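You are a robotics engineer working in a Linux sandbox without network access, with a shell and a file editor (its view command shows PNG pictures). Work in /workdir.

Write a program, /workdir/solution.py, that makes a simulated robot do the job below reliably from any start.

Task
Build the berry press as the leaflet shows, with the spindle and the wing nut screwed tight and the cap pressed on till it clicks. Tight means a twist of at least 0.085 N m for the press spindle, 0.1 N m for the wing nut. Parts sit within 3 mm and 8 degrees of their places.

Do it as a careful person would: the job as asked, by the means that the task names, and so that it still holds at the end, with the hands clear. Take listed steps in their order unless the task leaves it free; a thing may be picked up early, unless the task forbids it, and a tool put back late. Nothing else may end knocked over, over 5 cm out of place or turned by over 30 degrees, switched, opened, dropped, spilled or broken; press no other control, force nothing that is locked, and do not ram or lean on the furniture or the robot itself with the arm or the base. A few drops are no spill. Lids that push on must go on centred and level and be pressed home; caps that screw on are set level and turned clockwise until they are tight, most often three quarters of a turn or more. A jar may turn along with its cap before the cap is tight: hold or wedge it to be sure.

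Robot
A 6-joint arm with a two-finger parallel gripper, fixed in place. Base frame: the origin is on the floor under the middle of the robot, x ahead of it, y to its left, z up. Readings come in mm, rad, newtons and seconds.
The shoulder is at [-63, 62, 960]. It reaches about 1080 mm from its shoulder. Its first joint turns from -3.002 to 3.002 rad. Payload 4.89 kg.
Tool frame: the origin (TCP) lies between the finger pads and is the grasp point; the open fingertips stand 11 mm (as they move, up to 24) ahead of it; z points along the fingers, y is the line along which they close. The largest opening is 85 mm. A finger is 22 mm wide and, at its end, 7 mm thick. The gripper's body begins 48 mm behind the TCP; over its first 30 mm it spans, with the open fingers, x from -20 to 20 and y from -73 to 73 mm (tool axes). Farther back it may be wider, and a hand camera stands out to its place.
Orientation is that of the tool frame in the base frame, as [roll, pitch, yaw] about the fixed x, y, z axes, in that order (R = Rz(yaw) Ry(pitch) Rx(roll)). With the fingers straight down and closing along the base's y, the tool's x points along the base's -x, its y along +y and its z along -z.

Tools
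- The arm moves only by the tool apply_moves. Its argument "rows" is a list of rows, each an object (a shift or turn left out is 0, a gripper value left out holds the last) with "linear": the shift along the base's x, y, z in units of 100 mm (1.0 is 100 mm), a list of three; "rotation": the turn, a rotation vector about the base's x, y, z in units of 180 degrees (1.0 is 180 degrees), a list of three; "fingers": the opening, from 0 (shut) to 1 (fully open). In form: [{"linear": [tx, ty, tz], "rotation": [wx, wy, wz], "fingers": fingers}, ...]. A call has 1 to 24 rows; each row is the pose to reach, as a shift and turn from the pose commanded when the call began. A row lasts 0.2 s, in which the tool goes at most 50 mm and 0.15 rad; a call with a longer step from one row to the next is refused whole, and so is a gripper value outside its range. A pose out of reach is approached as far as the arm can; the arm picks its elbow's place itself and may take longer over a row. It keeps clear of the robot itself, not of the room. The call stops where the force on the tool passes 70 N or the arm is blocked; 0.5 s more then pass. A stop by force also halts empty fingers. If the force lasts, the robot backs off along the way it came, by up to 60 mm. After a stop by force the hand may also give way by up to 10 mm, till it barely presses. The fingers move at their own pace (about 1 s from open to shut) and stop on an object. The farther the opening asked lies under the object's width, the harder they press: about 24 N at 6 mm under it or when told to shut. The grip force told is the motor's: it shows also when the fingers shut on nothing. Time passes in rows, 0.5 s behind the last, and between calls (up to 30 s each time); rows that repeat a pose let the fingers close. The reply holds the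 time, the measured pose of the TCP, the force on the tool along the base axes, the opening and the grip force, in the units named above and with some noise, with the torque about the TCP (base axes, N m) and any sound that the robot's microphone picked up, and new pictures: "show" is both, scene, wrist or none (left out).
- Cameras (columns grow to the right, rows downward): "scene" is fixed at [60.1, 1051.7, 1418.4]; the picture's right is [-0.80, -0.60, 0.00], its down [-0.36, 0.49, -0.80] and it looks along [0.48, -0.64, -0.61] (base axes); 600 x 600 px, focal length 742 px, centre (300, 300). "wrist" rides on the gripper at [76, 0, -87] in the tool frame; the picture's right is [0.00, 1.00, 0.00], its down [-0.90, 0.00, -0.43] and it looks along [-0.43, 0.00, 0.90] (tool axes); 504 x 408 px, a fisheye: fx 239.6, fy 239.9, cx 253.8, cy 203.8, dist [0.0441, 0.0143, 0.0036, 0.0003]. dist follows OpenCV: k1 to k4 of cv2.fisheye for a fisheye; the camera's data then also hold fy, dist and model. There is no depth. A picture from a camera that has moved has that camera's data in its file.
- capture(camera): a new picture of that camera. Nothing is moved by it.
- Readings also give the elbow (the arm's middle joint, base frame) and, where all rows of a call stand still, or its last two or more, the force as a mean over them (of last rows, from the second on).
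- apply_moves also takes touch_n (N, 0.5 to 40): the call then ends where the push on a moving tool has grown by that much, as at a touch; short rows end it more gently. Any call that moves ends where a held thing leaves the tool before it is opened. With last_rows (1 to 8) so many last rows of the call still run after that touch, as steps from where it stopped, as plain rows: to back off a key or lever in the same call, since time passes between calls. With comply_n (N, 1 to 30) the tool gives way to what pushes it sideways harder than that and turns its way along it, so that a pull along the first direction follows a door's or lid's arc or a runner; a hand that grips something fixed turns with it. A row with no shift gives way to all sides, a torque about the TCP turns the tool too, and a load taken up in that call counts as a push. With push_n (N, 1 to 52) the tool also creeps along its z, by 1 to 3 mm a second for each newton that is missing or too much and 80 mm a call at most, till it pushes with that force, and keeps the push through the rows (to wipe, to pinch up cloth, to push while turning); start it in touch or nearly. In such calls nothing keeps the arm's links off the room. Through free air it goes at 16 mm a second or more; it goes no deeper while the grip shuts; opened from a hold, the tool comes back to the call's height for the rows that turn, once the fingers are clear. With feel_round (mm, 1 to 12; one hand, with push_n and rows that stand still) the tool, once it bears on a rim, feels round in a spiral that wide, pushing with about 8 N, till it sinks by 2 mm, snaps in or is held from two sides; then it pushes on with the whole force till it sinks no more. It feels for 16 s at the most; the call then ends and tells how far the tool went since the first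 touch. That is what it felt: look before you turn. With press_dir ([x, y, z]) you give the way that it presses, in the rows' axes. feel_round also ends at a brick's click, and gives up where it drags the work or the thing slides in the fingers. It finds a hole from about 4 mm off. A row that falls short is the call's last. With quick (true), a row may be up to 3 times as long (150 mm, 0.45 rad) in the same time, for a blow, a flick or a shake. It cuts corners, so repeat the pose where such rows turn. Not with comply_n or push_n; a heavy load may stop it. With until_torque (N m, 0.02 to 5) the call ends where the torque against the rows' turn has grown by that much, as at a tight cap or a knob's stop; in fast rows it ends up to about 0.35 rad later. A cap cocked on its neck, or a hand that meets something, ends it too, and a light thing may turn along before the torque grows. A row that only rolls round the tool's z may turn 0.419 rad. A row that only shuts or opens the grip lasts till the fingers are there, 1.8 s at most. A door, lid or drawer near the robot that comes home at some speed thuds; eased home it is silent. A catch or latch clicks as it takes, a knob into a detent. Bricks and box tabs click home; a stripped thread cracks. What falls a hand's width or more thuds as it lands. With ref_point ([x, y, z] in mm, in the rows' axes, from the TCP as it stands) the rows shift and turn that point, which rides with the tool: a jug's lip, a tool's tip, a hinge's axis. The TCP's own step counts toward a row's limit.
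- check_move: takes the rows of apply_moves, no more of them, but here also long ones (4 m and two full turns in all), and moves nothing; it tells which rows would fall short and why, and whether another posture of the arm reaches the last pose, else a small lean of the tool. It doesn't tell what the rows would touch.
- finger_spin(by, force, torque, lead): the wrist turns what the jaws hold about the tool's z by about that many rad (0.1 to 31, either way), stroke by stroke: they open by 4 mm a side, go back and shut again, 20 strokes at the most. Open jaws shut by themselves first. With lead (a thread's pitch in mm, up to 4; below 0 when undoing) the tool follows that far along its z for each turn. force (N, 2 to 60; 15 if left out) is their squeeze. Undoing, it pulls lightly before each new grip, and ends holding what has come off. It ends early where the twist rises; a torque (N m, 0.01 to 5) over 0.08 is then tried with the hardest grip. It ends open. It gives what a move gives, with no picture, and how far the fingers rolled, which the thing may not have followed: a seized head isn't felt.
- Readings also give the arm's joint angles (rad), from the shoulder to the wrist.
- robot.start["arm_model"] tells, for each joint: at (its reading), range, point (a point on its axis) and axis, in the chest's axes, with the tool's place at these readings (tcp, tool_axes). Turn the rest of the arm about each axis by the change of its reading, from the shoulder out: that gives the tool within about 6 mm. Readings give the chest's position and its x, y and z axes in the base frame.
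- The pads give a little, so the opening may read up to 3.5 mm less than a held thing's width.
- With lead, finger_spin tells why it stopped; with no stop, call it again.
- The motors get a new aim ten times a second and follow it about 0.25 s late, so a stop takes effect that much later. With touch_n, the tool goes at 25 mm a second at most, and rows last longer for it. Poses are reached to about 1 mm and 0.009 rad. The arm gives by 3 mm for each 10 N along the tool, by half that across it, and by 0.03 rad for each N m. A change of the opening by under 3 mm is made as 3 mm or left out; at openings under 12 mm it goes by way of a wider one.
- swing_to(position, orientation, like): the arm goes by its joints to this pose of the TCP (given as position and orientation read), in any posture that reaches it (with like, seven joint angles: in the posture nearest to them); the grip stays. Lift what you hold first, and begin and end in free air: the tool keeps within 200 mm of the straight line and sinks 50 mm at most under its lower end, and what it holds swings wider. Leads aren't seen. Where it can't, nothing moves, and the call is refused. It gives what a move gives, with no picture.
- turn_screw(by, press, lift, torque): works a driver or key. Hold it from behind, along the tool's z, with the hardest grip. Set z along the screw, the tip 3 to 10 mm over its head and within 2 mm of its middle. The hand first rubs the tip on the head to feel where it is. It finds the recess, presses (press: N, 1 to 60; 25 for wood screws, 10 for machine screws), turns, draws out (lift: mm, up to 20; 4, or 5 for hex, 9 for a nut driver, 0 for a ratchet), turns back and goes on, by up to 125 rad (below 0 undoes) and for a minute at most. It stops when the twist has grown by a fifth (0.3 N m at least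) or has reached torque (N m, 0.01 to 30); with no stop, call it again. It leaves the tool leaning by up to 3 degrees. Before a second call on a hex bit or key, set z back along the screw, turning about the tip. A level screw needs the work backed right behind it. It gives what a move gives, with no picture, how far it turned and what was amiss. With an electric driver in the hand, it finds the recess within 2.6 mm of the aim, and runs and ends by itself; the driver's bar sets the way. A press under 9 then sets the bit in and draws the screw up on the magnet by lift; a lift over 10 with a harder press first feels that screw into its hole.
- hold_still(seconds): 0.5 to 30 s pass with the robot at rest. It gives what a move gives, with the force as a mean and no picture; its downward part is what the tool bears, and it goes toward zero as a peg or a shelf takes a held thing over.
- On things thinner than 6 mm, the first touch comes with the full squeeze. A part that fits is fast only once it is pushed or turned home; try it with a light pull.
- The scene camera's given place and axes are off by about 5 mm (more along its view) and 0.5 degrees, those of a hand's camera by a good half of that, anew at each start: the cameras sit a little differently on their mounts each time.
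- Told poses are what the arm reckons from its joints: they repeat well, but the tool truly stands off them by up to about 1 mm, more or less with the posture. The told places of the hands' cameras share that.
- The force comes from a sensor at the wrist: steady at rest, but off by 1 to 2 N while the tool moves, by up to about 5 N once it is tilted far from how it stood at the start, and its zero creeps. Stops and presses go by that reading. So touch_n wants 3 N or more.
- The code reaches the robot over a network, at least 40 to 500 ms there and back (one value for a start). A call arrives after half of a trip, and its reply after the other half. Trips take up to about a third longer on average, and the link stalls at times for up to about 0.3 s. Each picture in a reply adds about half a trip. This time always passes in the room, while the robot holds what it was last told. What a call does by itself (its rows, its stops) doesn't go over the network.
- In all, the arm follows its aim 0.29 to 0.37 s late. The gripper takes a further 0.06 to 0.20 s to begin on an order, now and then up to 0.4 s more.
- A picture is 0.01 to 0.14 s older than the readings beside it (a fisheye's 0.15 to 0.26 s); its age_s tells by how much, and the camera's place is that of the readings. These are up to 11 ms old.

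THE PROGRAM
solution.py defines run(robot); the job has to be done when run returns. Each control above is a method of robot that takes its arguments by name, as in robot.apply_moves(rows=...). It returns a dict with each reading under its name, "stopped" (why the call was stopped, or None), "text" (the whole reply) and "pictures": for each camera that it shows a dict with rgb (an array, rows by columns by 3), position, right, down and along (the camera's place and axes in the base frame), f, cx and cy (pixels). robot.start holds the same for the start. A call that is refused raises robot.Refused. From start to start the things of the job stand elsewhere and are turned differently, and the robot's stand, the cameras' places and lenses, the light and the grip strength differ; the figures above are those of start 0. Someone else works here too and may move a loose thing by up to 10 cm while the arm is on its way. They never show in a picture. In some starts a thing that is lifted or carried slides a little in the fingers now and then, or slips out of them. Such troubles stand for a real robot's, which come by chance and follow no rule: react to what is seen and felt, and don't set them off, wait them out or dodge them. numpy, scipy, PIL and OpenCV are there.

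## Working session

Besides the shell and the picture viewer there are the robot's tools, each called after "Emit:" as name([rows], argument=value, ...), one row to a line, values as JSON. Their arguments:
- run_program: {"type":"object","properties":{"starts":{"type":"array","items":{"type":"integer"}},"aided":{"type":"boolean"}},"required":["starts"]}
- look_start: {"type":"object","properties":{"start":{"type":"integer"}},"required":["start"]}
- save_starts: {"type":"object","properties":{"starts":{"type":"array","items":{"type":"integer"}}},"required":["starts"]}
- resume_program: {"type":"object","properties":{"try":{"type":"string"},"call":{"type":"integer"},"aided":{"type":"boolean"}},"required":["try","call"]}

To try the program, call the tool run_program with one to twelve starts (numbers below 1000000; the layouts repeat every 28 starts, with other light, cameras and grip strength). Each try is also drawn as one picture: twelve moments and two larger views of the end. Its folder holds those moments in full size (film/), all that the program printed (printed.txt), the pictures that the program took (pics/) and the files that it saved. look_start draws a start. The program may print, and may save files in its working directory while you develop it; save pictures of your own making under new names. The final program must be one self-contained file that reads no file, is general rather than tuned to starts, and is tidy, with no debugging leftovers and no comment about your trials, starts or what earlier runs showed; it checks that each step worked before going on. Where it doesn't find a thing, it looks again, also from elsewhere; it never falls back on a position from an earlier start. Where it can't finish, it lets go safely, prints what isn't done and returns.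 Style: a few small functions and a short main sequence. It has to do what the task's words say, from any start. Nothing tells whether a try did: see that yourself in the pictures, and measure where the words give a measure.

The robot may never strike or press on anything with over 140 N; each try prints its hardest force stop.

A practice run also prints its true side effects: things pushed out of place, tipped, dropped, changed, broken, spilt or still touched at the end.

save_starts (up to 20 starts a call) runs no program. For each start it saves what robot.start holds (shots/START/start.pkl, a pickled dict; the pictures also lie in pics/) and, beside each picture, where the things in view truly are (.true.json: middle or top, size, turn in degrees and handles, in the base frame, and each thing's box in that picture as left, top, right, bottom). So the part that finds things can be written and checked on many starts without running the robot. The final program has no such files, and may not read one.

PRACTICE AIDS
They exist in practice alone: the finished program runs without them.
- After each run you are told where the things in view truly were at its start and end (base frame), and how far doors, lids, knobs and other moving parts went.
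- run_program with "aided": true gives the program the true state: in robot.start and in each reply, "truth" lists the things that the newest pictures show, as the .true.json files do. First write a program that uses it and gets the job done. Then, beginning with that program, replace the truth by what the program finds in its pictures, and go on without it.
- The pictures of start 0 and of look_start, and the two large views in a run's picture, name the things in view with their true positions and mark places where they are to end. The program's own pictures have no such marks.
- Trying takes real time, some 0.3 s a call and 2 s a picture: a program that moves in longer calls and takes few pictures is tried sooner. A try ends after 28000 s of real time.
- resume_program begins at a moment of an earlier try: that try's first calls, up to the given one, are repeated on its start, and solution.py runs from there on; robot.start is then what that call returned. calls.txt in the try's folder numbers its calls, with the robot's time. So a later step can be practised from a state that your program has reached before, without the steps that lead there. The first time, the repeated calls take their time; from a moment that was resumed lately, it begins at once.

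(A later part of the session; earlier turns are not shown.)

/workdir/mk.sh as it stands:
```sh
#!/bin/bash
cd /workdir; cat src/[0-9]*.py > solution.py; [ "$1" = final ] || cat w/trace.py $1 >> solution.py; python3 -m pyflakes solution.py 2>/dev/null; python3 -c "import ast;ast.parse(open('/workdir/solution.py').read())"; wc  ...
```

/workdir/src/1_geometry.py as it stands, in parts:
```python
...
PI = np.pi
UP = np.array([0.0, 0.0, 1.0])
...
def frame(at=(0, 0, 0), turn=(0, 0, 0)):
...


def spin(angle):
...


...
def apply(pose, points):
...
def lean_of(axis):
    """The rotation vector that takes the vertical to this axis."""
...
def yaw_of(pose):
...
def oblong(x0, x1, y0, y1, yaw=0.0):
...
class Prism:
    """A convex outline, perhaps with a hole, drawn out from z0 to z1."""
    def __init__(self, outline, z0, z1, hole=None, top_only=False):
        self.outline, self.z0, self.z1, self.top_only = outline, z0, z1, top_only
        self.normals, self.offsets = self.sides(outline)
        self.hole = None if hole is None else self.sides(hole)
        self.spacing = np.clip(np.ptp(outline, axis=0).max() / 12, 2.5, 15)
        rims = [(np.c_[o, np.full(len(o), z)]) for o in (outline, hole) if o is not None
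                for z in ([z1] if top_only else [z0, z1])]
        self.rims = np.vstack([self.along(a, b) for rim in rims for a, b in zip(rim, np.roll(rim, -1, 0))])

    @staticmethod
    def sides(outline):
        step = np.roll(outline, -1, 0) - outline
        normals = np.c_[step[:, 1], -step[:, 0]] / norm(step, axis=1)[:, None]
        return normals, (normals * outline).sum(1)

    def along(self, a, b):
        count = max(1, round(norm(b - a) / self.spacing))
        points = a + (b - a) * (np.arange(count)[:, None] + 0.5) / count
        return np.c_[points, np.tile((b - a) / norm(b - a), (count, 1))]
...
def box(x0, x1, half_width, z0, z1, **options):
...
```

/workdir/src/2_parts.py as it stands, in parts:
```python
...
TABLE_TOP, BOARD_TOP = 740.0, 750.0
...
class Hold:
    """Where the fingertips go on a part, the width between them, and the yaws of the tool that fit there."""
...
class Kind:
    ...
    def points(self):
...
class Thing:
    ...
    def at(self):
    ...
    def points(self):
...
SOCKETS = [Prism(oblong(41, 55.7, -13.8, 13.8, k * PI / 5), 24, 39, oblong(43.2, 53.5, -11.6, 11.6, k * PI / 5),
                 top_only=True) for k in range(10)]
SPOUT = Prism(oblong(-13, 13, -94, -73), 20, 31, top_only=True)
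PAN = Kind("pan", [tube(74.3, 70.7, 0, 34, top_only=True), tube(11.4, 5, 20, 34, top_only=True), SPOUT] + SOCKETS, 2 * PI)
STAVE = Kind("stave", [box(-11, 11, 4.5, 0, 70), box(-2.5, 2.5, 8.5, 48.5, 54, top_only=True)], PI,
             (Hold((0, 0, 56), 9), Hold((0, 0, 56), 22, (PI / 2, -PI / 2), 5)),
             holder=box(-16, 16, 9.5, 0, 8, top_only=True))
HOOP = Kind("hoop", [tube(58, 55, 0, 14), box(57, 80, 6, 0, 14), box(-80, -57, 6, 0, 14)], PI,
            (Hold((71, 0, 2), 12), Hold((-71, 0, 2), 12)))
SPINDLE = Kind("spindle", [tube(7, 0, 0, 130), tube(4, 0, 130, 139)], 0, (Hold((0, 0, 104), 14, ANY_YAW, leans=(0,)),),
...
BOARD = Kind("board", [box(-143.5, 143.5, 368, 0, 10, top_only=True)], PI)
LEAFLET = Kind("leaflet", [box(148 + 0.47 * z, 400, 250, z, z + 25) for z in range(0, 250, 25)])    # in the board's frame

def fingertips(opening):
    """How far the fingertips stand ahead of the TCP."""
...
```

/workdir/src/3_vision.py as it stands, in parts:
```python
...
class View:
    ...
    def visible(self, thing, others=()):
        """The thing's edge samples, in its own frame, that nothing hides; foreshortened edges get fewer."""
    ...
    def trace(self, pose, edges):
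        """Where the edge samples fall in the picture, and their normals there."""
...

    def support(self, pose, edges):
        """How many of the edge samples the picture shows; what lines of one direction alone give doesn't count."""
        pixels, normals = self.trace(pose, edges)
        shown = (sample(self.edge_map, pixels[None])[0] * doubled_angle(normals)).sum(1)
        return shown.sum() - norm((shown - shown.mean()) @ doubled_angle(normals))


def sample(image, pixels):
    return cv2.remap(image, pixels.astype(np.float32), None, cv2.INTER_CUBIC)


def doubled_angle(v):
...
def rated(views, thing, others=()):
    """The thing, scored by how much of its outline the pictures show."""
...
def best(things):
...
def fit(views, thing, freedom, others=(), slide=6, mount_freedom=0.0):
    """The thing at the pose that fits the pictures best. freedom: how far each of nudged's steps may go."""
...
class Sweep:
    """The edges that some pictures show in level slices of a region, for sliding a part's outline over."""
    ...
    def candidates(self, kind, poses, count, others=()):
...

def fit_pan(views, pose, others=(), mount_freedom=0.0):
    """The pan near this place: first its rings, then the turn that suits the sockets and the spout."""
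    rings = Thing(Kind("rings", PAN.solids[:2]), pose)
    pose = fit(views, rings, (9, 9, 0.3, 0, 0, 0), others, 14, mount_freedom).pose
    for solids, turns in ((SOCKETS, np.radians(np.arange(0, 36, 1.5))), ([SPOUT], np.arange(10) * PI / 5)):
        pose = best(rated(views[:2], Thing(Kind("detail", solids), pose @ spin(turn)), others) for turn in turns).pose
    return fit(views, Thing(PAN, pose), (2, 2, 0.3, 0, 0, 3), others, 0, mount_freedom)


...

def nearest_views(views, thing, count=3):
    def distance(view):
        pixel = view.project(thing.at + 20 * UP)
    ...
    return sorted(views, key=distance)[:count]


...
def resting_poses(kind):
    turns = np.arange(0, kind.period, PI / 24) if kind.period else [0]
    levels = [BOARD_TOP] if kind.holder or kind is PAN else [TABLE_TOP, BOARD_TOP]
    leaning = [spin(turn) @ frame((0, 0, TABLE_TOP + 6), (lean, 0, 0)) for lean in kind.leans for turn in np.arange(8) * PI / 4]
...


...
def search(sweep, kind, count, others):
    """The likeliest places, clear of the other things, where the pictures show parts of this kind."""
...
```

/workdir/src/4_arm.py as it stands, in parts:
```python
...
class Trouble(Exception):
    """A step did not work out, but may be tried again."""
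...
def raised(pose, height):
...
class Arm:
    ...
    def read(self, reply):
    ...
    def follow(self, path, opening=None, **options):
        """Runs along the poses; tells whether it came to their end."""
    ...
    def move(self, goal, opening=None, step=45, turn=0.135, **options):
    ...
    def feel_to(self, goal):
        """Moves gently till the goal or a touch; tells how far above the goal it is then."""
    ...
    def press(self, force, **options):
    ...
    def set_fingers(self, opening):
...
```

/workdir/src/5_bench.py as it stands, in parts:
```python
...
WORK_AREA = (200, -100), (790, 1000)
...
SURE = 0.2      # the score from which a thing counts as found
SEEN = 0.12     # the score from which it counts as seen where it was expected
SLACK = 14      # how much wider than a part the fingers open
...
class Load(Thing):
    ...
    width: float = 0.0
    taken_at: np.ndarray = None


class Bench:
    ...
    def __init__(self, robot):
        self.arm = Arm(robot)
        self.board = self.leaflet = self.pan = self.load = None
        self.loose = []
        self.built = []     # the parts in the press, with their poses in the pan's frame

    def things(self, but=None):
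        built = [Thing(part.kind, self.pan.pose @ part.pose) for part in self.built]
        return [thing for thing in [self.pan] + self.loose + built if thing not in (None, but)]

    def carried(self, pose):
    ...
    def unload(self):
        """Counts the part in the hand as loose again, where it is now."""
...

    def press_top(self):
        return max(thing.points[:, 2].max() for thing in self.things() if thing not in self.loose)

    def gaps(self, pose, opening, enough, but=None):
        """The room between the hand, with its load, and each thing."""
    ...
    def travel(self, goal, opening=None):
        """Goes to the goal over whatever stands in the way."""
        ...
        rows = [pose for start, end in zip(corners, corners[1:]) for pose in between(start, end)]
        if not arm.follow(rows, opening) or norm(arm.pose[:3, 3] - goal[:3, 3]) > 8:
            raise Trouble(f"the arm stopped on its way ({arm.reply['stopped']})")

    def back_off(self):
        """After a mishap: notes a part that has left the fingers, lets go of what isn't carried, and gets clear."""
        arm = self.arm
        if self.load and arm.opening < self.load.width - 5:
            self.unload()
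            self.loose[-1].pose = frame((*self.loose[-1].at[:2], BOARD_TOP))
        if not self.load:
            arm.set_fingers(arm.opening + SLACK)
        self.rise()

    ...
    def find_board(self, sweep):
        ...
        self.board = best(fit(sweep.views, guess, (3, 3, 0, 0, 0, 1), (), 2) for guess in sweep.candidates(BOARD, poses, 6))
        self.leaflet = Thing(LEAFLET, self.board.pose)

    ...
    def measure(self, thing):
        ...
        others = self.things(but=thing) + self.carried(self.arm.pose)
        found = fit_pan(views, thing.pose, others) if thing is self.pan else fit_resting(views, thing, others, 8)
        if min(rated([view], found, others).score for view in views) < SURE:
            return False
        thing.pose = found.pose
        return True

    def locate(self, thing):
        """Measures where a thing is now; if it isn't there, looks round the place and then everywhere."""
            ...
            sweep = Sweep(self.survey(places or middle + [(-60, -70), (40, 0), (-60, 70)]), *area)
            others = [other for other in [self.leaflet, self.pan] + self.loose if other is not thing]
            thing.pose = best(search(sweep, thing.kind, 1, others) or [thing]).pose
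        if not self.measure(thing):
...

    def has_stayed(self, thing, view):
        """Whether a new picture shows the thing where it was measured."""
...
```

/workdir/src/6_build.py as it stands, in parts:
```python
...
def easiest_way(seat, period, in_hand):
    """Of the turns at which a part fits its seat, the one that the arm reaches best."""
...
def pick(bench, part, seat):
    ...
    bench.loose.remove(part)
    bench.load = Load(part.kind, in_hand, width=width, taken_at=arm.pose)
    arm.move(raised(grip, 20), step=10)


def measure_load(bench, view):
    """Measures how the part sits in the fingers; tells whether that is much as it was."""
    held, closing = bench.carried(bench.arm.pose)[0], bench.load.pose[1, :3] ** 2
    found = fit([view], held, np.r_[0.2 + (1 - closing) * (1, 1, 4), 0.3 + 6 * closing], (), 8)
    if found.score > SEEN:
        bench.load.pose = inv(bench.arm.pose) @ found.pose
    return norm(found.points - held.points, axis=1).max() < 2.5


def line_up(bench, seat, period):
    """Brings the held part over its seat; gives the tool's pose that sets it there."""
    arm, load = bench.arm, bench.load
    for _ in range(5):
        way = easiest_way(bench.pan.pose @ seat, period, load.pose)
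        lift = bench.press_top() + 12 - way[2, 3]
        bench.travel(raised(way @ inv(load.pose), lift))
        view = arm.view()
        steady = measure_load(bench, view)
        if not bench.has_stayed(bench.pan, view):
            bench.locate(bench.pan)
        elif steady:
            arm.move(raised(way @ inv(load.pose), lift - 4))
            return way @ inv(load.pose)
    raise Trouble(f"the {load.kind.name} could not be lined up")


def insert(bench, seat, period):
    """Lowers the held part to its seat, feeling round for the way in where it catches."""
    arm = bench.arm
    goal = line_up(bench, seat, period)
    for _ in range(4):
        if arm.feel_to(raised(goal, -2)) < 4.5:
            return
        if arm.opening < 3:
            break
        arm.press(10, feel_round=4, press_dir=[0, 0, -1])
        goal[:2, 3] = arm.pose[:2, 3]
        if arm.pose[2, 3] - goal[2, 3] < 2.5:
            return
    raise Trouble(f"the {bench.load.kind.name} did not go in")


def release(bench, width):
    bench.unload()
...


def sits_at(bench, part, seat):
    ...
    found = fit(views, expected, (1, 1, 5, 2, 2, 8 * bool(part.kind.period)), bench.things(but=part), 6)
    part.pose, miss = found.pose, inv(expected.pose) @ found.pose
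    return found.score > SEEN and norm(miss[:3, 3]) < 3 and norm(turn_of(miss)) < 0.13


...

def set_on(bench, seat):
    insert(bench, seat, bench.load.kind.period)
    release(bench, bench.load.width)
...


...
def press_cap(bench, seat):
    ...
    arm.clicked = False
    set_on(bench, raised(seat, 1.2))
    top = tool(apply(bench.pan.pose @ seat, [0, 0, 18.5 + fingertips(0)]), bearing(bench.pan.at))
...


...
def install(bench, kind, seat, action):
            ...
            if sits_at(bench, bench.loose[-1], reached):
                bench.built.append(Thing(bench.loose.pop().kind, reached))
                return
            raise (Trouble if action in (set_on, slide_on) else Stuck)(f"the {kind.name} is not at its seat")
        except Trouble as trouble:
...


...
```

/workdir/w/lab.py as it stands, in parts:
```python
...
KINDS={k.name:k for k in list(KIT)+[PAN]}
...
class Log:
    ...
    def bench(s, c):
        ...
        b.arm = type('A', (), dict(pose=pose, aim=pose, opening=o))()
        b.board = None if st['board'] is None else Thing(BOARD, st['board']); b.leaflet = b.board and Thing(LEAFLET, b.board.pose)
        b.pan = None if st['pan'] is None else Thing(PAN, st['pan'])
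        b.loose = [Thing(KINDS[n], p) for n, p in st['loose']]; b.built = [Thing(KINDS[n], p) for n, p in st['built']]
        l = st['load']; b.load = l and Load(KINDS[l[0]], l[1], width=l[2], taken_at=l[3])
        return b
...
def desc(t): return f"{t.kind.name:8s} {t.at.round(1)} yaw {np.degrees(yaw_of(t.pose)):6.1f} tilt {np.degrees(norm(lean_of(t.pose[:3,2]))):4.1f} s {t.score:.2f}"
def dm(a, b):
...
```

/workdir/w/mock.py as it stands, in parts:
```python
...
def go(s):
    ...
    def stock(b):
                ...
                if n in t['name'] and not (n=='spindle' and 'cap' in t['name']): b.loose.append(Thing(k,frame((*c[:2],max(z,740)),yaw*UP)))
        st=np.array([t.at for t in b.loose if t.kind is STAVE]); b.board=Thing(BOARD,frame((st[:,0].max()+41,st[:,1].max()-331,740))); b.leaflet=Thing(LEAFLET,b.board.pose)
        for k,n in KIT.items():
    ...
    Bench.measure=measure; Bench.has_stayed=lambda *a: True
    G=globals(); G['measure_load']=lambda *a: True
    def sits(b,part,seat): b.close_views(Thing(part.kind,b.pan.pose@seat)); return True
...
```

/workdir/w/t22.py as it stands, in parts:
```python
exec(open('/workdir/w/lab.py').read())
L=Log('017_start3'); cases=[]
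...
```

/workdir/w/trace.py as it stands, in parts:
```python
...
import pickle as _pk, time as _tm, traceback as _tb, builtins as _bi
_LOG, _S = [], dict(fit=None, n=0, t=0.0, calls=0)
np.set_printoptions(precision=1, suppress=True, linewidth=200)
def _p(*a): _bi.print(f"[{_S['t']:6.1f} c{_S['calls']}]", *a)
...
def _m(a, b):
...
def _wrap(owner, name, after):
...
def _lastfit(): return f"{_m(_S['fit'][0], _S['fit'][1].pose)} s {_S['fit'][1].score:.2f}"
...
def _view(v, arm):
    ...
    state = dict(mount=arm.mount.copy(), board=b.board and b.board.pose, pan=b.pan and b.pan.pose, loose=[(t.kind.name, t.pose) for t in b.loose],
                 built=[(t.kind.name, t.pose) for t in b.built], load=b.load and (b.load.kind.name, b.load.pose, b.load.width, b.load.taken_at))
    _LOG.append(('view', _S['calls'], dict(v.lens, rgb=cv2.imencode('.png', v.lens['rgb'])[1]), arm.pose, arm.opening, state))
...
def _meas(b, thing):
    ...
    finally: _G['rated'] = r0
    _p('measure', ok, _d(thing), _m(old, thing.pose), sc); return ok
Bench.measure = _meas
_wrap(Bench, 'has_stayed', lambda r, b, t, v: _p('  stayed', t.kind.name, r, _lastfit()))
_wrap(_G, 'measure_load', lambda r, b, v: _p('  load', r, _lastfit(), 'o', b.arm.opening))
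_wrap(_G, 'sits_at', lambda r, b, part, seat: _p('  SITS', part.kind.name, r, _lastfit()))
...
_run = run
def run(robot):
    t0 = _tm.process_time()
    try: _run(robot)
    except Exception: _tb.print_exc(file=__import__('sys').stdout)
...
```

```bash
cd /workdir && python3 - <<'E'
import sys; sys.path.insert(0,'w'); from sub import sub
sub('src/1_geometry.py',('''        self.outline, self.z0, self.z1, self.top_only = outline, z0, z1, top_only
''','''        self.outline, self.z0, self.z1, self.inner, self.top_only = outline, z0, z1, hole, top_only
'''),('''    @staticmethod
    def sides''','''    def placed(self, pose):
        """The same solid at an upright pose."""
        outline, hole = (o if o is None else o @ pose[:2, :2].T + pose[:2, 3] for o in (self.outline, self.inner))
        return Prism(outline, self.z0 + pose[2, 3], self.z1 + pose[2, 3], hole, self.top_only)

    @staticmethod
    def sides'''))
sub('src/2_parts.py',('SPOUT = Prism(oblong(-13, 13, -94, -73), 20, 31, top_only=True)','SPOUT = [Prism(oblong(x - 1.3, x + 1.3, -93.5, -74), 20, 33.7, top_only=True) for x in (-12.7, 12.7)]'),
('top_only=True), SPOUT] + SOCKETS','top_only=True)] + SPOUT + SOCKETS'),
('[box(-11, 11, 4.5, 0, 70), box(-2.5, 2.5, 8.5, 48.5, 54, top_only=True)], PI,','[box(-11, 11, 4.5, 0, 68), box(-9, 9, 2.5, 68, 70, top_only=True),\n                       box(-2.5, 2.5, 8.5, 48, 53, top_only=True)], PI,'),
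('box(-16, 16, 9.5, 0, 8','box(-16, 16, 9, 0, 8'),
('(Hold((71, 0, 2), 12), Hold((-71, 0, 2), 12)))','(Hold((71, 0, 2), 12, (0,)), Hold((-71, 0, 2), 12, (PI,)),       # with the camera over the ring, if it can be\n             Hold((71, 0, 2), 12, (PI,), 80), Hold((-71, 0, 2), 12, (0,), 80)))'),
('''[box(148 + 0.47 * z, 400, 250, z, z + 25) for z in range(0, 250, 25)])    # in the board's frame''','''[box(0.47 * z, 250, 250, z, z + 25) for z in range(0, 250, 25)])'''))
v=open('src/3_vision.py').read()
i=v.index('def fit_pan'); j=v.index('def nearest_views')
v=v[:i]+'''def fit_pan(views, guess, others=(), mount_freedom=0.0):
    """The pan near the guess: first its rings, then the turn that suits its sockets, then its spout."""
    rings = Thing(Kind("rings", PAN.solids[:2]), guess.pose)
    pose = fit(views, rings, (9, 9, 0.3, 0, 0, 0), others, 14, mount_freedom).pose
    for turns in (np.radians(np.arange(-18, 18, 1.5)), np.arange(10) * PI / 5):
        pose = best(rated(views[:3], Thing(guess.kind, pose @ spin(turn)), others) for turn in turns).pose
    return fit(views, Thing(guess.kind, pose), (2, 2, 0.3, 0, 0, 3), others, 0, mount_freedom)


def calibrate(views, guess):
    """The pan's pose; the camera's mount, which the views share, is corrected along with it."""
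    mount, trials = views[0].mount, []
    for ahead in range(-15, 16, 5):
        mount[:] = frame((0, 0, ahead))
        trials.append((fit_pan(views, guess, (), (3, 3, 3, 0.6, 0.6, 0.6)), mount.copy()))
    pan, mount[:] = max(trials, key=lambda trial: trial[0].score)
    return pan


'''+v[j:]
i=v.index('    def support'); j=v.index('def sample')
v=v[:i]+'''    def shown(self, pose, edges):
        """For each edge sample, how well the picture shows an edge that runs the same way (-1 to 1), and that way."""
        pixels, normals = self.trace(pose, edges)
        ways = doubled_angle(normals)
        return (sample(self.edge_map, pixels[None])[0] * ways).sum(1), ways

    def support(self, pose, edges):
        """How many of the samples the picture shows; what lines of one direction alone give doesn't count."""
        shown, ways = self.shown(pose, edges)
        return shown.sum() - norm((shown - shown.mean()) @ ways)


'''+v[j:]
v=v.replace("kind.holder or kind is PAN","kind.holder or kind.name == PAN.name")
open('src/3_vision.py','w').write(v)
sub('src/5_bench.py',('''        self.board = self.leaflet = self.pan = self.load = None
        self.loose = []
        self.built = []     # the parts in the press, with their poses in the pan's frame

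    def things(self, but=None):
        built = [Thing(part.kind, self.pan.pose @ part.pose) for part in self.built]
        return [thing for thing in [self.pan] + self.loose + built if thing not in (None, but)]
''','''        self.board = self.leaflet = self.load = None
        self.pan = None     # with all that has been built into it
        self.loose = []

    def things(self, but=None):
        return [thing for thing in [self.pan] + self.loose if thing not in (None, but)]

    def build_in(self, part, seat):
        self.loose.remove(part)
        self.pan.kind = Kind(PAN.name, self.pan.kind.solids + [solid.placed(seat) for solid in part.kind.solids], PAN.period)
'''),('''    def press_top(self):
        return max(thing.points[:, 2].max() for thing in self.things() if thing not in self.loose)

''',''),
('Thing(LEAFLET, self.board.pose)','Thing(LEAFLET, self.board.pose @ frame((148, 0, 0)))'),
('''            self.loose[-1].pose = frame((*self.loose[-1].at[:2], BOARD_TOP))
''','''            self.loose[-1].pose = on_board(self.loose[-1].pose)
'''),
('''fit_pan(views, thing.pose, others)''','''fit_pan(views, thing, others)'''),
('''        if min(rated([view], found, others).score for view in views) < SURE:
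            return False
''','''        if found.score < SURE or min(rated([view], found, others).score for view in views) < 0.45 * found.score:
            return False
'''),
('''            others = [other for other in [self.leaflet, self.pan] + self.loose if other is not thing]
            thing.pose = best(search(sweep, thing.kind, 1, others) or [thing]).pose''','''            thing.pose = best(search(sweep, thing.kind, 1, [self.leaflet] + self.things(but=thing)) or [thing]).pose'''),
('''    taken_at: np.ndarray = None
''','''    as_taken: np.ndarray = None     # its pose before any sliding
    taken_at: np.ndarray = None     # the tool's pose then


def on_board(pose):
    return frame((*pose[:2, 3], BOARD_TOP), yaw_of(pose) * UP)
'''))
b=open('src/6_build.py').read()
i=b.index('def measure_load'); j=b.index('def release')
b=b[:i]+'''def measure_load(bench, view):
    """How the part sits in the fingers: as it was taken, unless the picture clearly shows it slid or tipped."""
    load, hand = bench.load, bench.arm.pose
    edges = view.visible(Thing(load.kind, hand @ load.as_taken))
    edges = edges[abs(edges[:, 3:] @ load.as_taken[1, :3]) > 0.6]
    pads = frame((fingertips(load.width) - 7) * UP)

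    def merit(change):
        pose = pads @ frame(change[0] * UP, (0, change[1], 0)) @ inv(pads) @ load.as_taken
        doubt = 0.2 * min(norm(apply(pose - load.as_taken, load.kind.points), axis=1).max() / 4, 1)
        return view.shown(hand @ pose, edges)[0].sum() / (len(edges) + 3) - doubt, pose

    changes = product(np.arange(-3, 10.1, 0.5), np.arange(-0.2, 0.201, 0.01))
    return max(map(merit, changes), key=lambda trial: trial[0])[1]


def line_up(bench, seat, period):
    """Brings the held part over its seat; gives the tool's pose that sets it there."""
    arm, load = bench.arm, bench.load
    for _ in range(5):
        way = easiest_way(bench.pan.pose @ seat, period, load.pose)
        lift = bench.pan.points[:, 2].max() + 12 - way[2, 3]
        bench.travel(raised(way @ inv(load.pose), lift))
        view = arm.view()
        before, load.pose = load.pose, measure_load(bench, view)
        if not bench.has_stayed(bench.pan, view):
            bench.locate(bench.pan)
        elif norm(apply(load.pose - before, load.kind.points), axis=1).max() < 2:
            arm.move(raised(way @ inv(load.pose), lift - 4))
            return way @ inv(load.pose)
    raise Trouble(f"the {load.kind.name} could not be lined up")


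def insert(bench, seat, period, near_enough=2.5):
    """Lowers the held part to its seat; where it catches, pushes gently and then feels round for the way in."""
    arm = bench.arm
    goal = line_up(bench, seat, period)
    for feel in ({}, {"feel_round": 4}, {}, {"feel_round": 6}):
        short = arm.feel_to(raised(goal, -2)) - 2
        bench.check_load()
        if short > 2.5:
            arm.press(10, press_dir=[0, 0, -1], **feel)
            goal[:2, 3], short = arm.pose[:2, 3], arm.pose[2, 3] - goal[2, 3]
        if short < near_enough:
            return bench.check_load()
    raise Trouble(f"the {bench.load.kind.name} did not go in")


'''+b[j:]
open('src/6_build.py','w').write(b)
sub('src/6_build.py',('''width=width, taken_at=arm.pose)
    arm.move(raised(grip, 20), step=10)
''','''width=width, as_taken=in_hand, taken_at=arm.pose)
    arm.move(raised(grip, 20), step=10)
    bench.check_load()
'''),('''    part.pose, miss = found.pose, inv(expected.pose) @ found.pose
''','''    part.pose, miss = found.pose if found.score > SEEN else on_board(found.pose), inv(expected.pose) @ found.pose
'''),
('''def set_on(bench, seat):
    insert(bench, seat, bench.load.kind.period)''','''def set_on(bench, seat, near_enough=8):
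    insert(bench, seat, bench.load.kind.period, near_enough)'''),
('set_on(bench, raised(seat, 1.2))','set_on(bench, raised(seat, 1.2), 3)'),
('''                bench.built.append(Thing(bench.loose.pop().kind, reached))
                return
''','''                return bench.build_in(bench.loose[-1], reached)
'''))
sub('src/5_bench.py',('''    def back_off(self):
        """After a mishap: notes a part that has left the fingers, lets go of what isn't carried, and gets clear."""
        arm = self.arm
        if self.load and arm.opening < self.load.width - 5:
            self.unload()
            self.loose[-1].pose = on_board(self.loose[-1].pose)
        if not self.load:
            arm.set_fingers(arm.opening + SLACK)
''','''    def check_load(self):
        if self.load and self.arm.opening < self.load.width - 5:
            self.unload()
            part = self.loose[-1]
            part.pose = on_board(part.pose)
            raise Trouble(f"the {part.kind.name} slipped out of the fingers")

    def back_off(self):
        """After a mishap: lets go of what isn't being carried, and gets clear."""
        if not self.load:
            self.arm.set_fingers(self.arm.opening + SLACK)
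'''),('''        if not arm.follow(rows, opening) or norm(arm.pose[:3, 3] - goal[:3, 3]) > 8:
''','''        arrived = arm.follow(rows, opening)
        self.check_load()
        if not arrived or norm(arm.pose[:3, 3] - goal[:3, 3]) > 8:
'''))
sub('w/trace.py',("built=[(t.kind.name, t.pose) for t in b.built], ","built=list(_S['built']), truth=_S.get('truth'), "),("dict(fit=None,","dict(built=[], fit=None,"),
("b.load.width, b.load.taken_at)","b.load.width, b.load.taken_at, b.load.as_taken)"),
("""_wrap(_G, 'measure_load', lambda r, b, v: _p('  load', r, _lastfit(), 'o', b.arm.opening))""",
"""def _ml(r, b, v):
    t = b.carried(b.arm.pose)[0]; t = Thing(t.kind, b.arm.pose @ b.load.as_taken); mid = apply(t.pose, [0, 0, t.kind.points[:, 2].max() / 2]); tr = ''
    for x in _S.get('truth') or []:
        if t.kind.name in x['name'] and norm(mid - x['centre']) < 20: tr = f"TRUE {(x['centre'] - mid) @ b.arm.pose[:3, :3]} tilt {x['tilt']} (nom {np.degrees(norm(lean_of(t.pose[:3,2]))):.0f})"
    _p('  load', _m(b.load.as_taken, r), 'o', b.arm.opening, tr)
_wrap(_G, 'measure_load', _ml)
_wrap(Bench, 'build_in', lambda r, b, part, seat: _S['built'].append((part.kind.name, seat)))
class _Proxy:
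    def __init__(s, robot): s._r = robot
    def __getattr__(s, n): return getattr(s._r, n)
    def capture(s, **k):
        r = s._r.capture(**k); _S['truth'] = r.get('truth'); return r"""),
("try: _run(robot)","try: _run(_Proxy(robot))"),("    _p('measure', ok,","    _p('measure', ok, _lastfit()[-4:],"))
sub('w/lab.py',("; b.built = [Thing(KINDS[n], p) for n, p in st['built']]","""
        for n, p in st['built']: b.loose.append(Thing(KINDS[n], p)); b.build_in(b.loose[-1], p)
        b.truth = st.get('truth')"""),("Thing(LEAFLET, b.board.pose)","Thing(LEAFLET, b.board.pose @ frame((148, 0, 0)))"),("taken_at=l[3])","taken_at=l[3], as_taken=l[4] if len(l) > 4 else l[1])"))
sub('w/mock.py',("Thing(LEAFLET,b.board.pose)","Thing(LEAFLET,b.board.pose@frame((148,0,0)))"),("G['measure_load']=lambda *a: True","G['measure_load']=lambda b,v: b.load.pose"))
E
cat > w/t24.py <<'E'
exec(open('/workdir/w/lab.py').read())
L=Log('017_start3')
for c in (44,64,116,135,167,196,225,245,264,285,304,330,416,438):
    b=L.bench(c); v=L.view(c); t0=time.time(); p=measure_load(b,v); t1=time.time()-t0
    b.pan.pose=b.pan.pose@spin(2*PI/5*(c<300)); t0=time.time()
    f=fit([v],b.pan,(3,3,0,0,0,4),b.things(but=b.pan)+b.carried(b.arm.pose),6)
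    print(c,b.load.kind.name,dm(b.load.pose,p),round(t1,2),'pan',dm(b.pan.pose,f.pose),round(f.score,2),round(time.time()-t0,2))
L.mount[:]=np.eye(4); vs=[L.view(c) for c in L.ids[:11]]; b=L.bench(L.ids[11])
sw=Sweep(vs,*WORK_AREA); g=sw.candidates(PAN,resting_poses(PAN),1,[b.leaflet])[0]; t0=time.time()
p=calibrate([L.view(c) for c in L.ids[11:16]],g); print('  ->',desc(p),L.mount[:3,3],time.time()-t0)
E
python3 w/t24.py & python3 w/mock.py 2 19 2>&1 | sed 's/np.float64//g; s/[()]//g; s/\.0//g' | grep -v "is built" | sed 's/st9\/0\/10/./g; s/calls.*stretch//'; wait
```

```text
44 stave d[-0.  -0.9  0.4] r[-0.6  0.   0. ] 0.12 pan d[ 0.5 -0.6  0. ] r[ 0.  0. -0.] 0.49 0.06
64 stave d[0.  0.5 0.5] r[ 0.6 -0.   0. ] 0.12 pan d[ 0.5 -0.1  0. ] r[0.  0.  0.1] 0.4 0.08
116 stave d[ 0.  -0.9  2. ] r[-1.1 -0.  -0. ] 0.12 pan d[-0.  -0.2  0. ] r[0.  0.  0.1] 0.46 0.1
135 stave d[ 0.6 -0.   0.5] r[-0.  -0.6 -0. ] 0.11 pan d[-0.2 -0.5  0. ] r[0.  0.  0.1] 0.43 0.12
167 stave d[ 0.6 -0.  -0.5] r[ 0.  -0.6  0. ] 0.12 pan d[ 0.1 -0.3  0. ] r[0.  0.  0.1] 0.43 0.12
196 stave d[ 1.2  0.  -2.8] r[-0.  0.  0.] 0.11 pan d[-0.1 -0.8  0. ] r[0.  0.  0.1] 0.45 0.13
225 stave d[-0.6  0.   0. ] r[-0.   0.6  0. ] 0.12 pan d[ 0.4 -0.1  0. ] r[ 0.   0.  -0.1] 0.39 0.14
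245 stave d[ 1.2 -0.  -1. ] r[-0.  -1.1  0. ] 0.11 pan d[0.2 0.2 0. ] r[ 0.   0.  -0.1] 0.37 0.15
264 stave d[-1.3  0.   2.5] r[0.  1.1 0. ] 0.12 pan d[-0.1 -0.5  0. ] r[0. 0. 0.] 0.35 0.16
285 stave d[-0.  0. -1.] r[-0.  0.  0.] 0.11 pan d[ 0.3 -0.3  0. ] r[0.  0.  0.1] 0.38 0.19
304 hoop d[ 0.6  0.  10.1] r[ 0.  -5.7 -0. ] 0.13 pan d[0.2 0.2 0. ] r[ 0.  0. -0.] 0.3 0.17
330 hoop d[ 0.  -0.   0.5] r[-0. -0. -0.] 0.13 pan d[ 0.3 -0.1  0. ] r[0.  0.  0.1] 0.28 0.16
416 spindle d[-0.  0.  0.] r[-0.  0. -0.] 0.12 pan d[-1.4  0.1  0. ] r[ 0.  0. -0.] 0.27 0.33
438 plate d[0.6 0.  0.5] r[ 0.  -0.6  0. ] 0.13 pan d[-1.6 -0.1  0. ] r[0.  0.  0.2] 0.29 0.36
  -> pan      [544.  615.1 749.6] yaw  -90.2 tilt  0.0 s 0.57 [ 1.95  1.02 -4.15] 7.359009742736816
2 t 905  796, 'stave', 535, 841, 925 roll 2.46 gap 10, 'plate' 
    st22/23/10 st22/23/10 st22/23/10 st22/11/10 st9/11/10 . . . . . ho12/11/3 sp14/0/10 pl30/0/10 bl28/0/3 bl28/0/3 wa28/0/3 wi26/0/3 ca22/0/7
19 t 900  807, 'stave', 459, 895, 926 roll 2.32 gap 10, 'washer' 
    st22/23/10 st22/23/10 st22/23/10 st22/11/10 st22/11/10 . . . . . ho12/11/3 sp14/0/10 pl30/0/10 bl28/0/3 bl28/0/3 wa28/23/-1 wi26/0/3 ca22/0/7
```

```bash
cd /workdir && cat mk.sh && wc -l src/*.py w/trace.py && cat src/1_geometry.py src/2_parts.py
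```

```text
#!/bin/bash
cd /workdir; cat src/[0-9]*.py > solution.py; [ "$1" = final ] || cat w/trace.py $1 >> solution.py; python3 -m pyflakes solution.py 2>/dev/null; python3 -c "import ast;ast.parse(open('/workdir/solution.py').read())"; wc -l solution.py
  123 src/1_geometry.py
  112 src/2_parts.py
  272 src/3_vision.py
  111 src/4_arm.py
  164 src/5_bench.py
  252 src/6_build.py
   75 w/trace.py
 1109 total
"""Builds the berry press: parts are found by fitting their edges to the wrist camera's pictures."""
from dataclasses import dataclass
from functools import cached_property, lru_cache
from itertools import islice, product

import cv2
import numpy as np
from numpy.linalg import inv, norm
from scipy.spatial.transform import Rotation

PI = np.pi
UP = np.array([0.0, 0.0, 1.0])


# ---------------------------------------------------------------- geometry (mm, rad, 4 x 4 poses)

def frame(at=(0, 0, 0), turn=(0, 0, 0)):
    pose = np.eye(4)
    pose[:3, :3], pose[:3, 3] = Rotation.from_rotvec(turn).as_matrix(), at
    return pose


def spin(angle):
    return frame(turn=angle * UP)


def shifted(pose, by):
    return frame(by) @ pose


def apply(pose, points):
    return np.asarray(points) @ pose[:3, :3].T + pose[:3, 3]


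def turn_of(pose):
    return Rotation.from_matrix(pose[:3, :3]).as_rotvec()


def wrap(angle, period=2 * PI):
    return (angle + period / 2) % period - period / 2


def lean_of(axis):
    """The rotation vector that takes the vertical to this axis."""
    about = np.cross(UP, axis)
    return about / max(norm(about), 1e-9) * np.arctan2(norm(about), axis[2])


def yaw_of(pose):
    return turn_of(frame(turn=-lean_of(pose[:3, 2])) @ pose)[2]


def ring(radius):
    angles = np.linspace(0, 2 * PI, int(16 + radius), endpoint=False)
    return radius / np.cos(angles[1] / 2) * np.c_[np.cos(angles), np.sin(angles)]


def oblong(x0, x1, y0, y1, yaw=0.0):
    return np.array([(x0, y0), (x1, y0), (x1, y1), (x0, y1)]) @ spin(yaw)[:2, :2].T


class Prism:
    """A convex outline, perhaps with a hole, drawn out from z0 to z1."""

    def __init__(self, outline, z0, z1, hole=None, top_only=False):
        self.outline, self.z0, self.z1, self.inner, self.top_only = outline, z0, z1, hole, top_only
        self.normals, self.offsets = self.sides(outline)
        self.hole = None if hole is None else self.sides(hole)
        self.spacing = np.clip(np.ptp(outline, axis=0).max() / 12, 2.5, 15)
        rims = [(np.c_[o, np.full(len(o), z)]) for o in (outline, hole) if o is not None
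                for z in ([z1] if top_only else [z0, z1])]
        self.rims = np.vstack([self.along(a, b) for rim in rims for a, b in zip(rim, np.roll(rim, -1, 0))])

    def placed(self, pose):
        """The same solid at an upright pose."""
        outline, hole = (o if o is None else o @ pose[:2, :2].T + pose[:2, 3] for o in (self.outline, self.inner))
        return Prism(outline, self.z0 + pose[2, 3], self.z1 + pose[2, 3], hole, self.top_only)

    @staticmethod
    def sides(outline):
        step = np.roll(outline, -1, 0) - outline
        normals = np.c_[step[:, 1], -step[:, 0]] / norm(step, axis=1)[:, None]
        return normals, (normals * outline).sum(1)

    def along(self, a, b):
        count = max(1, round(norm(b - a) / self.spacing))
        points = a + (b - a) * (np.arange(count)[:, None] + 0.5) / count
        return np.c_[points, np.tile((b - a) / norm(b - a), (count, 1))]

    def edges(self, eye):
        """Points and directions of the edges and the silhouette."""
        facing = self.normals @ eye[:2] > self.offsets
        upright = (facing != np.roll(facing, 1)) | (len(facing) == 4)
        corners = [] if self.top_only else self.outline[upright]
        return np.vstack([self.rims] + [self.along(np.r_[c, self.z0], np.r_[c, self.z1]) for c in corners])

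    def hides(self, points, eye, slack=0.2):
        ray = eye - points
        rate = np.c_[ray[:, :2] @ self.normals.T, ray[:, 2], -ray[:, 2]] + 1e-9
        reach = -(self.excess(points) + slack) / rate
        enter = np.where(rate < 0, reach, 0).max(1).clip(0)
        leave = np.where(rate > 0, reach, 1).min(1).clip(None, 1)
        if self.hole is None:
            return enter < leave
        walls = [((points + ray * t[:, None])[:, :2] @ self.hole[0].T - self.hole[1]).max(1) for t in (enter, leave)]
        return (enter < leave) & (np.maximum(*walls) > slack)

    def excess(self, points):
        return np.c_[points[:, :2] @ self.normals.T - self.offsets, points[:, 2] - self.z1, self.z0 - points[:, 2]]

    def distance(self, points):
        outside = self.excess(points).max(1)
        if self.hole is None:
            return outside
        return np.maximum(outside, (self.hole[1] - points[:, :2] @ self.hole[0].T).min(1))


def tube(radius, bore, z0, z1, **options):
    return Prism(ring(radius), z0, z1, ring(bore) if bore else None, **options)


def box(x0, x1, half_width, z0, z1, **options):
    return Prism(oblong(x0, x1, -half_width, half_width), z0, z1, **options)


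# ---------------------------------------------------------------- the kit (origins: middle of the underside)

TABLE_TOP, BOARD_TOP = 740.0, 750.0


@dataclass(frozen=True)
class Hold:
    """Where the fingertips go on a part, the width between them, and the yaws of the tool that fit there."""
    tips: tuple
    width: float
    yaws: tuple = (0, PI)
    cost: float = 0.0
    leans: tuple = (0, -0.2, 0.2, -0.4, 0.4)


@dataclass(eq=False)
class Kind:
    name: str
    solids: list
    period: float = 0.0             # the turn about z after which it looks the same; 0 if it is round
    holds: tuple = ()
    leans: tuple = ()               # tilts at which it may rest against the board's edge
    holder: Prism = None            # what it stands in on the board

    @cached_property
    def points(self):
        corners = [np.pad(solid.outline, ((0, 0), (0, 1)), constant_values=z)
                   for solid in self.solids if len(solid.outline) == 4 for z in (solid.z0, solid.z1)]
        return np.vstack(corners + [solid.rims[:, :3] for solid in self.solids])

    @cached_property
    def radius(self):
        return norm(self.points, axis=1).max()


@dataclass(eq=False)
class Thing:
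    kind: Kind
    pose: np.ndarray
    score: float = 0.0              # how much of its outline the pictures showed

    @property
    def at(self):
        return self.pose[:3, 3]

    @property
    def points(self):
        return apply(self.pose, self.kind.points)


ANY_YAW = tuple(np.arange(12) * PI / 6)
SOCKETS = [Prism(oblong(41, 55.7, -13.8, 13.8, k * PI / 5), 24, 39, oblong(43.2, 53.5, -11.6, 11.6, k * PI / 5),
                 top_only=True) for k in range(10)]
SPOUT = [Prism(oblong(x - 1.3, x + 1.3, -93.5, -74), 20, 33.7, top_only=True) for x in (-12.7, 12.7)]
PAN = Kind("pan", [tube(74.3, 70.7, 0, 34, top_only=True), tube(11.4, 5, 20, 34, top_only=True)] + SPOUT + SOCKETS, 2 * PI)
STAVE = Kind("stave", [box(-11, 11, 4.5, 0, 68), box(-9, 9, 2.5, 68, 70, top_only=True),
                       box(-2.5, 2.5, 8.5, 48, 53, top_only=True)], PI,
             (Hold((0, 0, 56), 9), Hold((0, 0, 56), 22, (PI / 2, -PI / 2), 5)),
             holder=box(-16, 16, 9, 0, 8, top_only=True))
HOOP = Kind("hoop", [tube(58, 55, 0, 14), box(57, 80, 6, 0, 14), box(-80, -57, 6, 0, 14)], PI,
            (Hold((71, 0, 2), 12, (0,)), Hold((-71, 0, 2), 12, (PI,)),       # with the camera over the ring, if it can be
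             Hold((71, 0, 2), 12, (PI,), 80), Hold((-71, 0, 2), 12, (0,), 80)))
SPINDLE = Kind("spindle", [tube(7, 0, 0, 130), tube(4, 0, 130, 139)], 0, (Hold((0, 0, 104), 14, ANY_YAW, leans=(0,)),),
               holder=tube(14, 7.5, 0, 12))
PLATE = Kind("plate", [tube(38.5, 0, 0, 12), tube(15, 7.5, 12, 66)], 0, (Hold((0, 0, 52), 29.5, ANY_YAW, leans=(0,)),), (0.16,))
BLOCK = Kind("block", [Prism(oblong(-30, 30, -14, 14), 0, 14, ring(7.6))], PI,
             (Hold((0, 0, 2), 28), Hold((0, 0, 2), 60, (PI / 2, -PI / 2), 100)))
WASHER = Kind("washer", [tube(14, 7.6, 0, 8)], 0, (Hold((0, 0, 1.5), 27.5, ANY_YAW),), (0.45, 0.75))
NUT = Kind("wing nut", [tube(13, 7.6, 0, 16), box(12, 41, 3.5, 3, 14), box(-41, -12, 3.5, 3, 14)], PI,
           (Hold((0, 0, 2), 26, leans=(0,)),))
CAP = Kind("cap", [tube(10.8, 0, 0, 18.5)], 0, (Hold((0, 0, 6), 21.6, ANY_YAW),))
KIT = {HOOP: 1, SPINDLE: 1, PLATE: 1, STAVE: 10, BLOCK: 2, NUT: 1, CAP: 1, WASHER: 1}

TABLE = Thing(Kind("table", [box(0, 1400, 1400, -40, 0, top_only=True)]), frame(TABLE_TOP * UP))
BOARD = Kind("board", [box(-143.5, 143.5, 368, 0, 10, top_only=True)], PI)
LEAFLET = Kind("leaflet", [box(0.47 * z, 250, 250, z, z + 25) for z in range(0, 250, 25)])


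def fingertips(opening):
    """How far the fingertips stand ahead of the TCP."""
    return np.interp(opening, [0, 20, 40, 60, 85], [24, 23.7, 22, 19, 11])


@lru_cache
def gripper(opening):
    tip, inner = fingertips(opening), opening / 2
    halves = [(11, inner, inner + 8, tip - 22, tip), (11, inner, inner + 15, tip - 40, tip - 22),
              (14, inner + 2, inner + 34, tip - 60, tip - 38), (19, inner + 2, max(inner + 30, 64), -70, tip - 58)]
    fingers = [Prism(oblong(-x, x, y0, y1, yaw), z0, z1) for x, y0, y1, z0, z1 in halves for yaw in (0, PI)]
    return Kind("gripper", fingers + [box(-20, 20, 45, -80, -48), box(-58, 50, 45, -200, -80)])


CAMERA = Kind("camera", [box(45, 98, 16, -115, -83)])


def gap(a, b, enough):
    """About the least distance between two things, if it is under enough."""
    least = enough
    for p, q in ((a, b), (b, a)):
        points, (low, high) = apply(inv(q.pose), p.points), (q.kind.points.min(0), q.kind.points.max(0))
        points = points[((points > (*low[:2] - enough, -np.inf)) & (points < high + enough)).all(1)]
        if len(points):
            least = min(least, *(solid.distance(points).min() for solid in q.kind.solids))
    return least


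def overlap(a, b):
    """Whether the middle of one thing lies in the other's outline."""
    return any(solid.excess(apply(inv(p.pose), [q.at]))[:, :-2].max() < 5
               for p, q in ((a, b), (b, a)) for solid in p.kind.solids)
```

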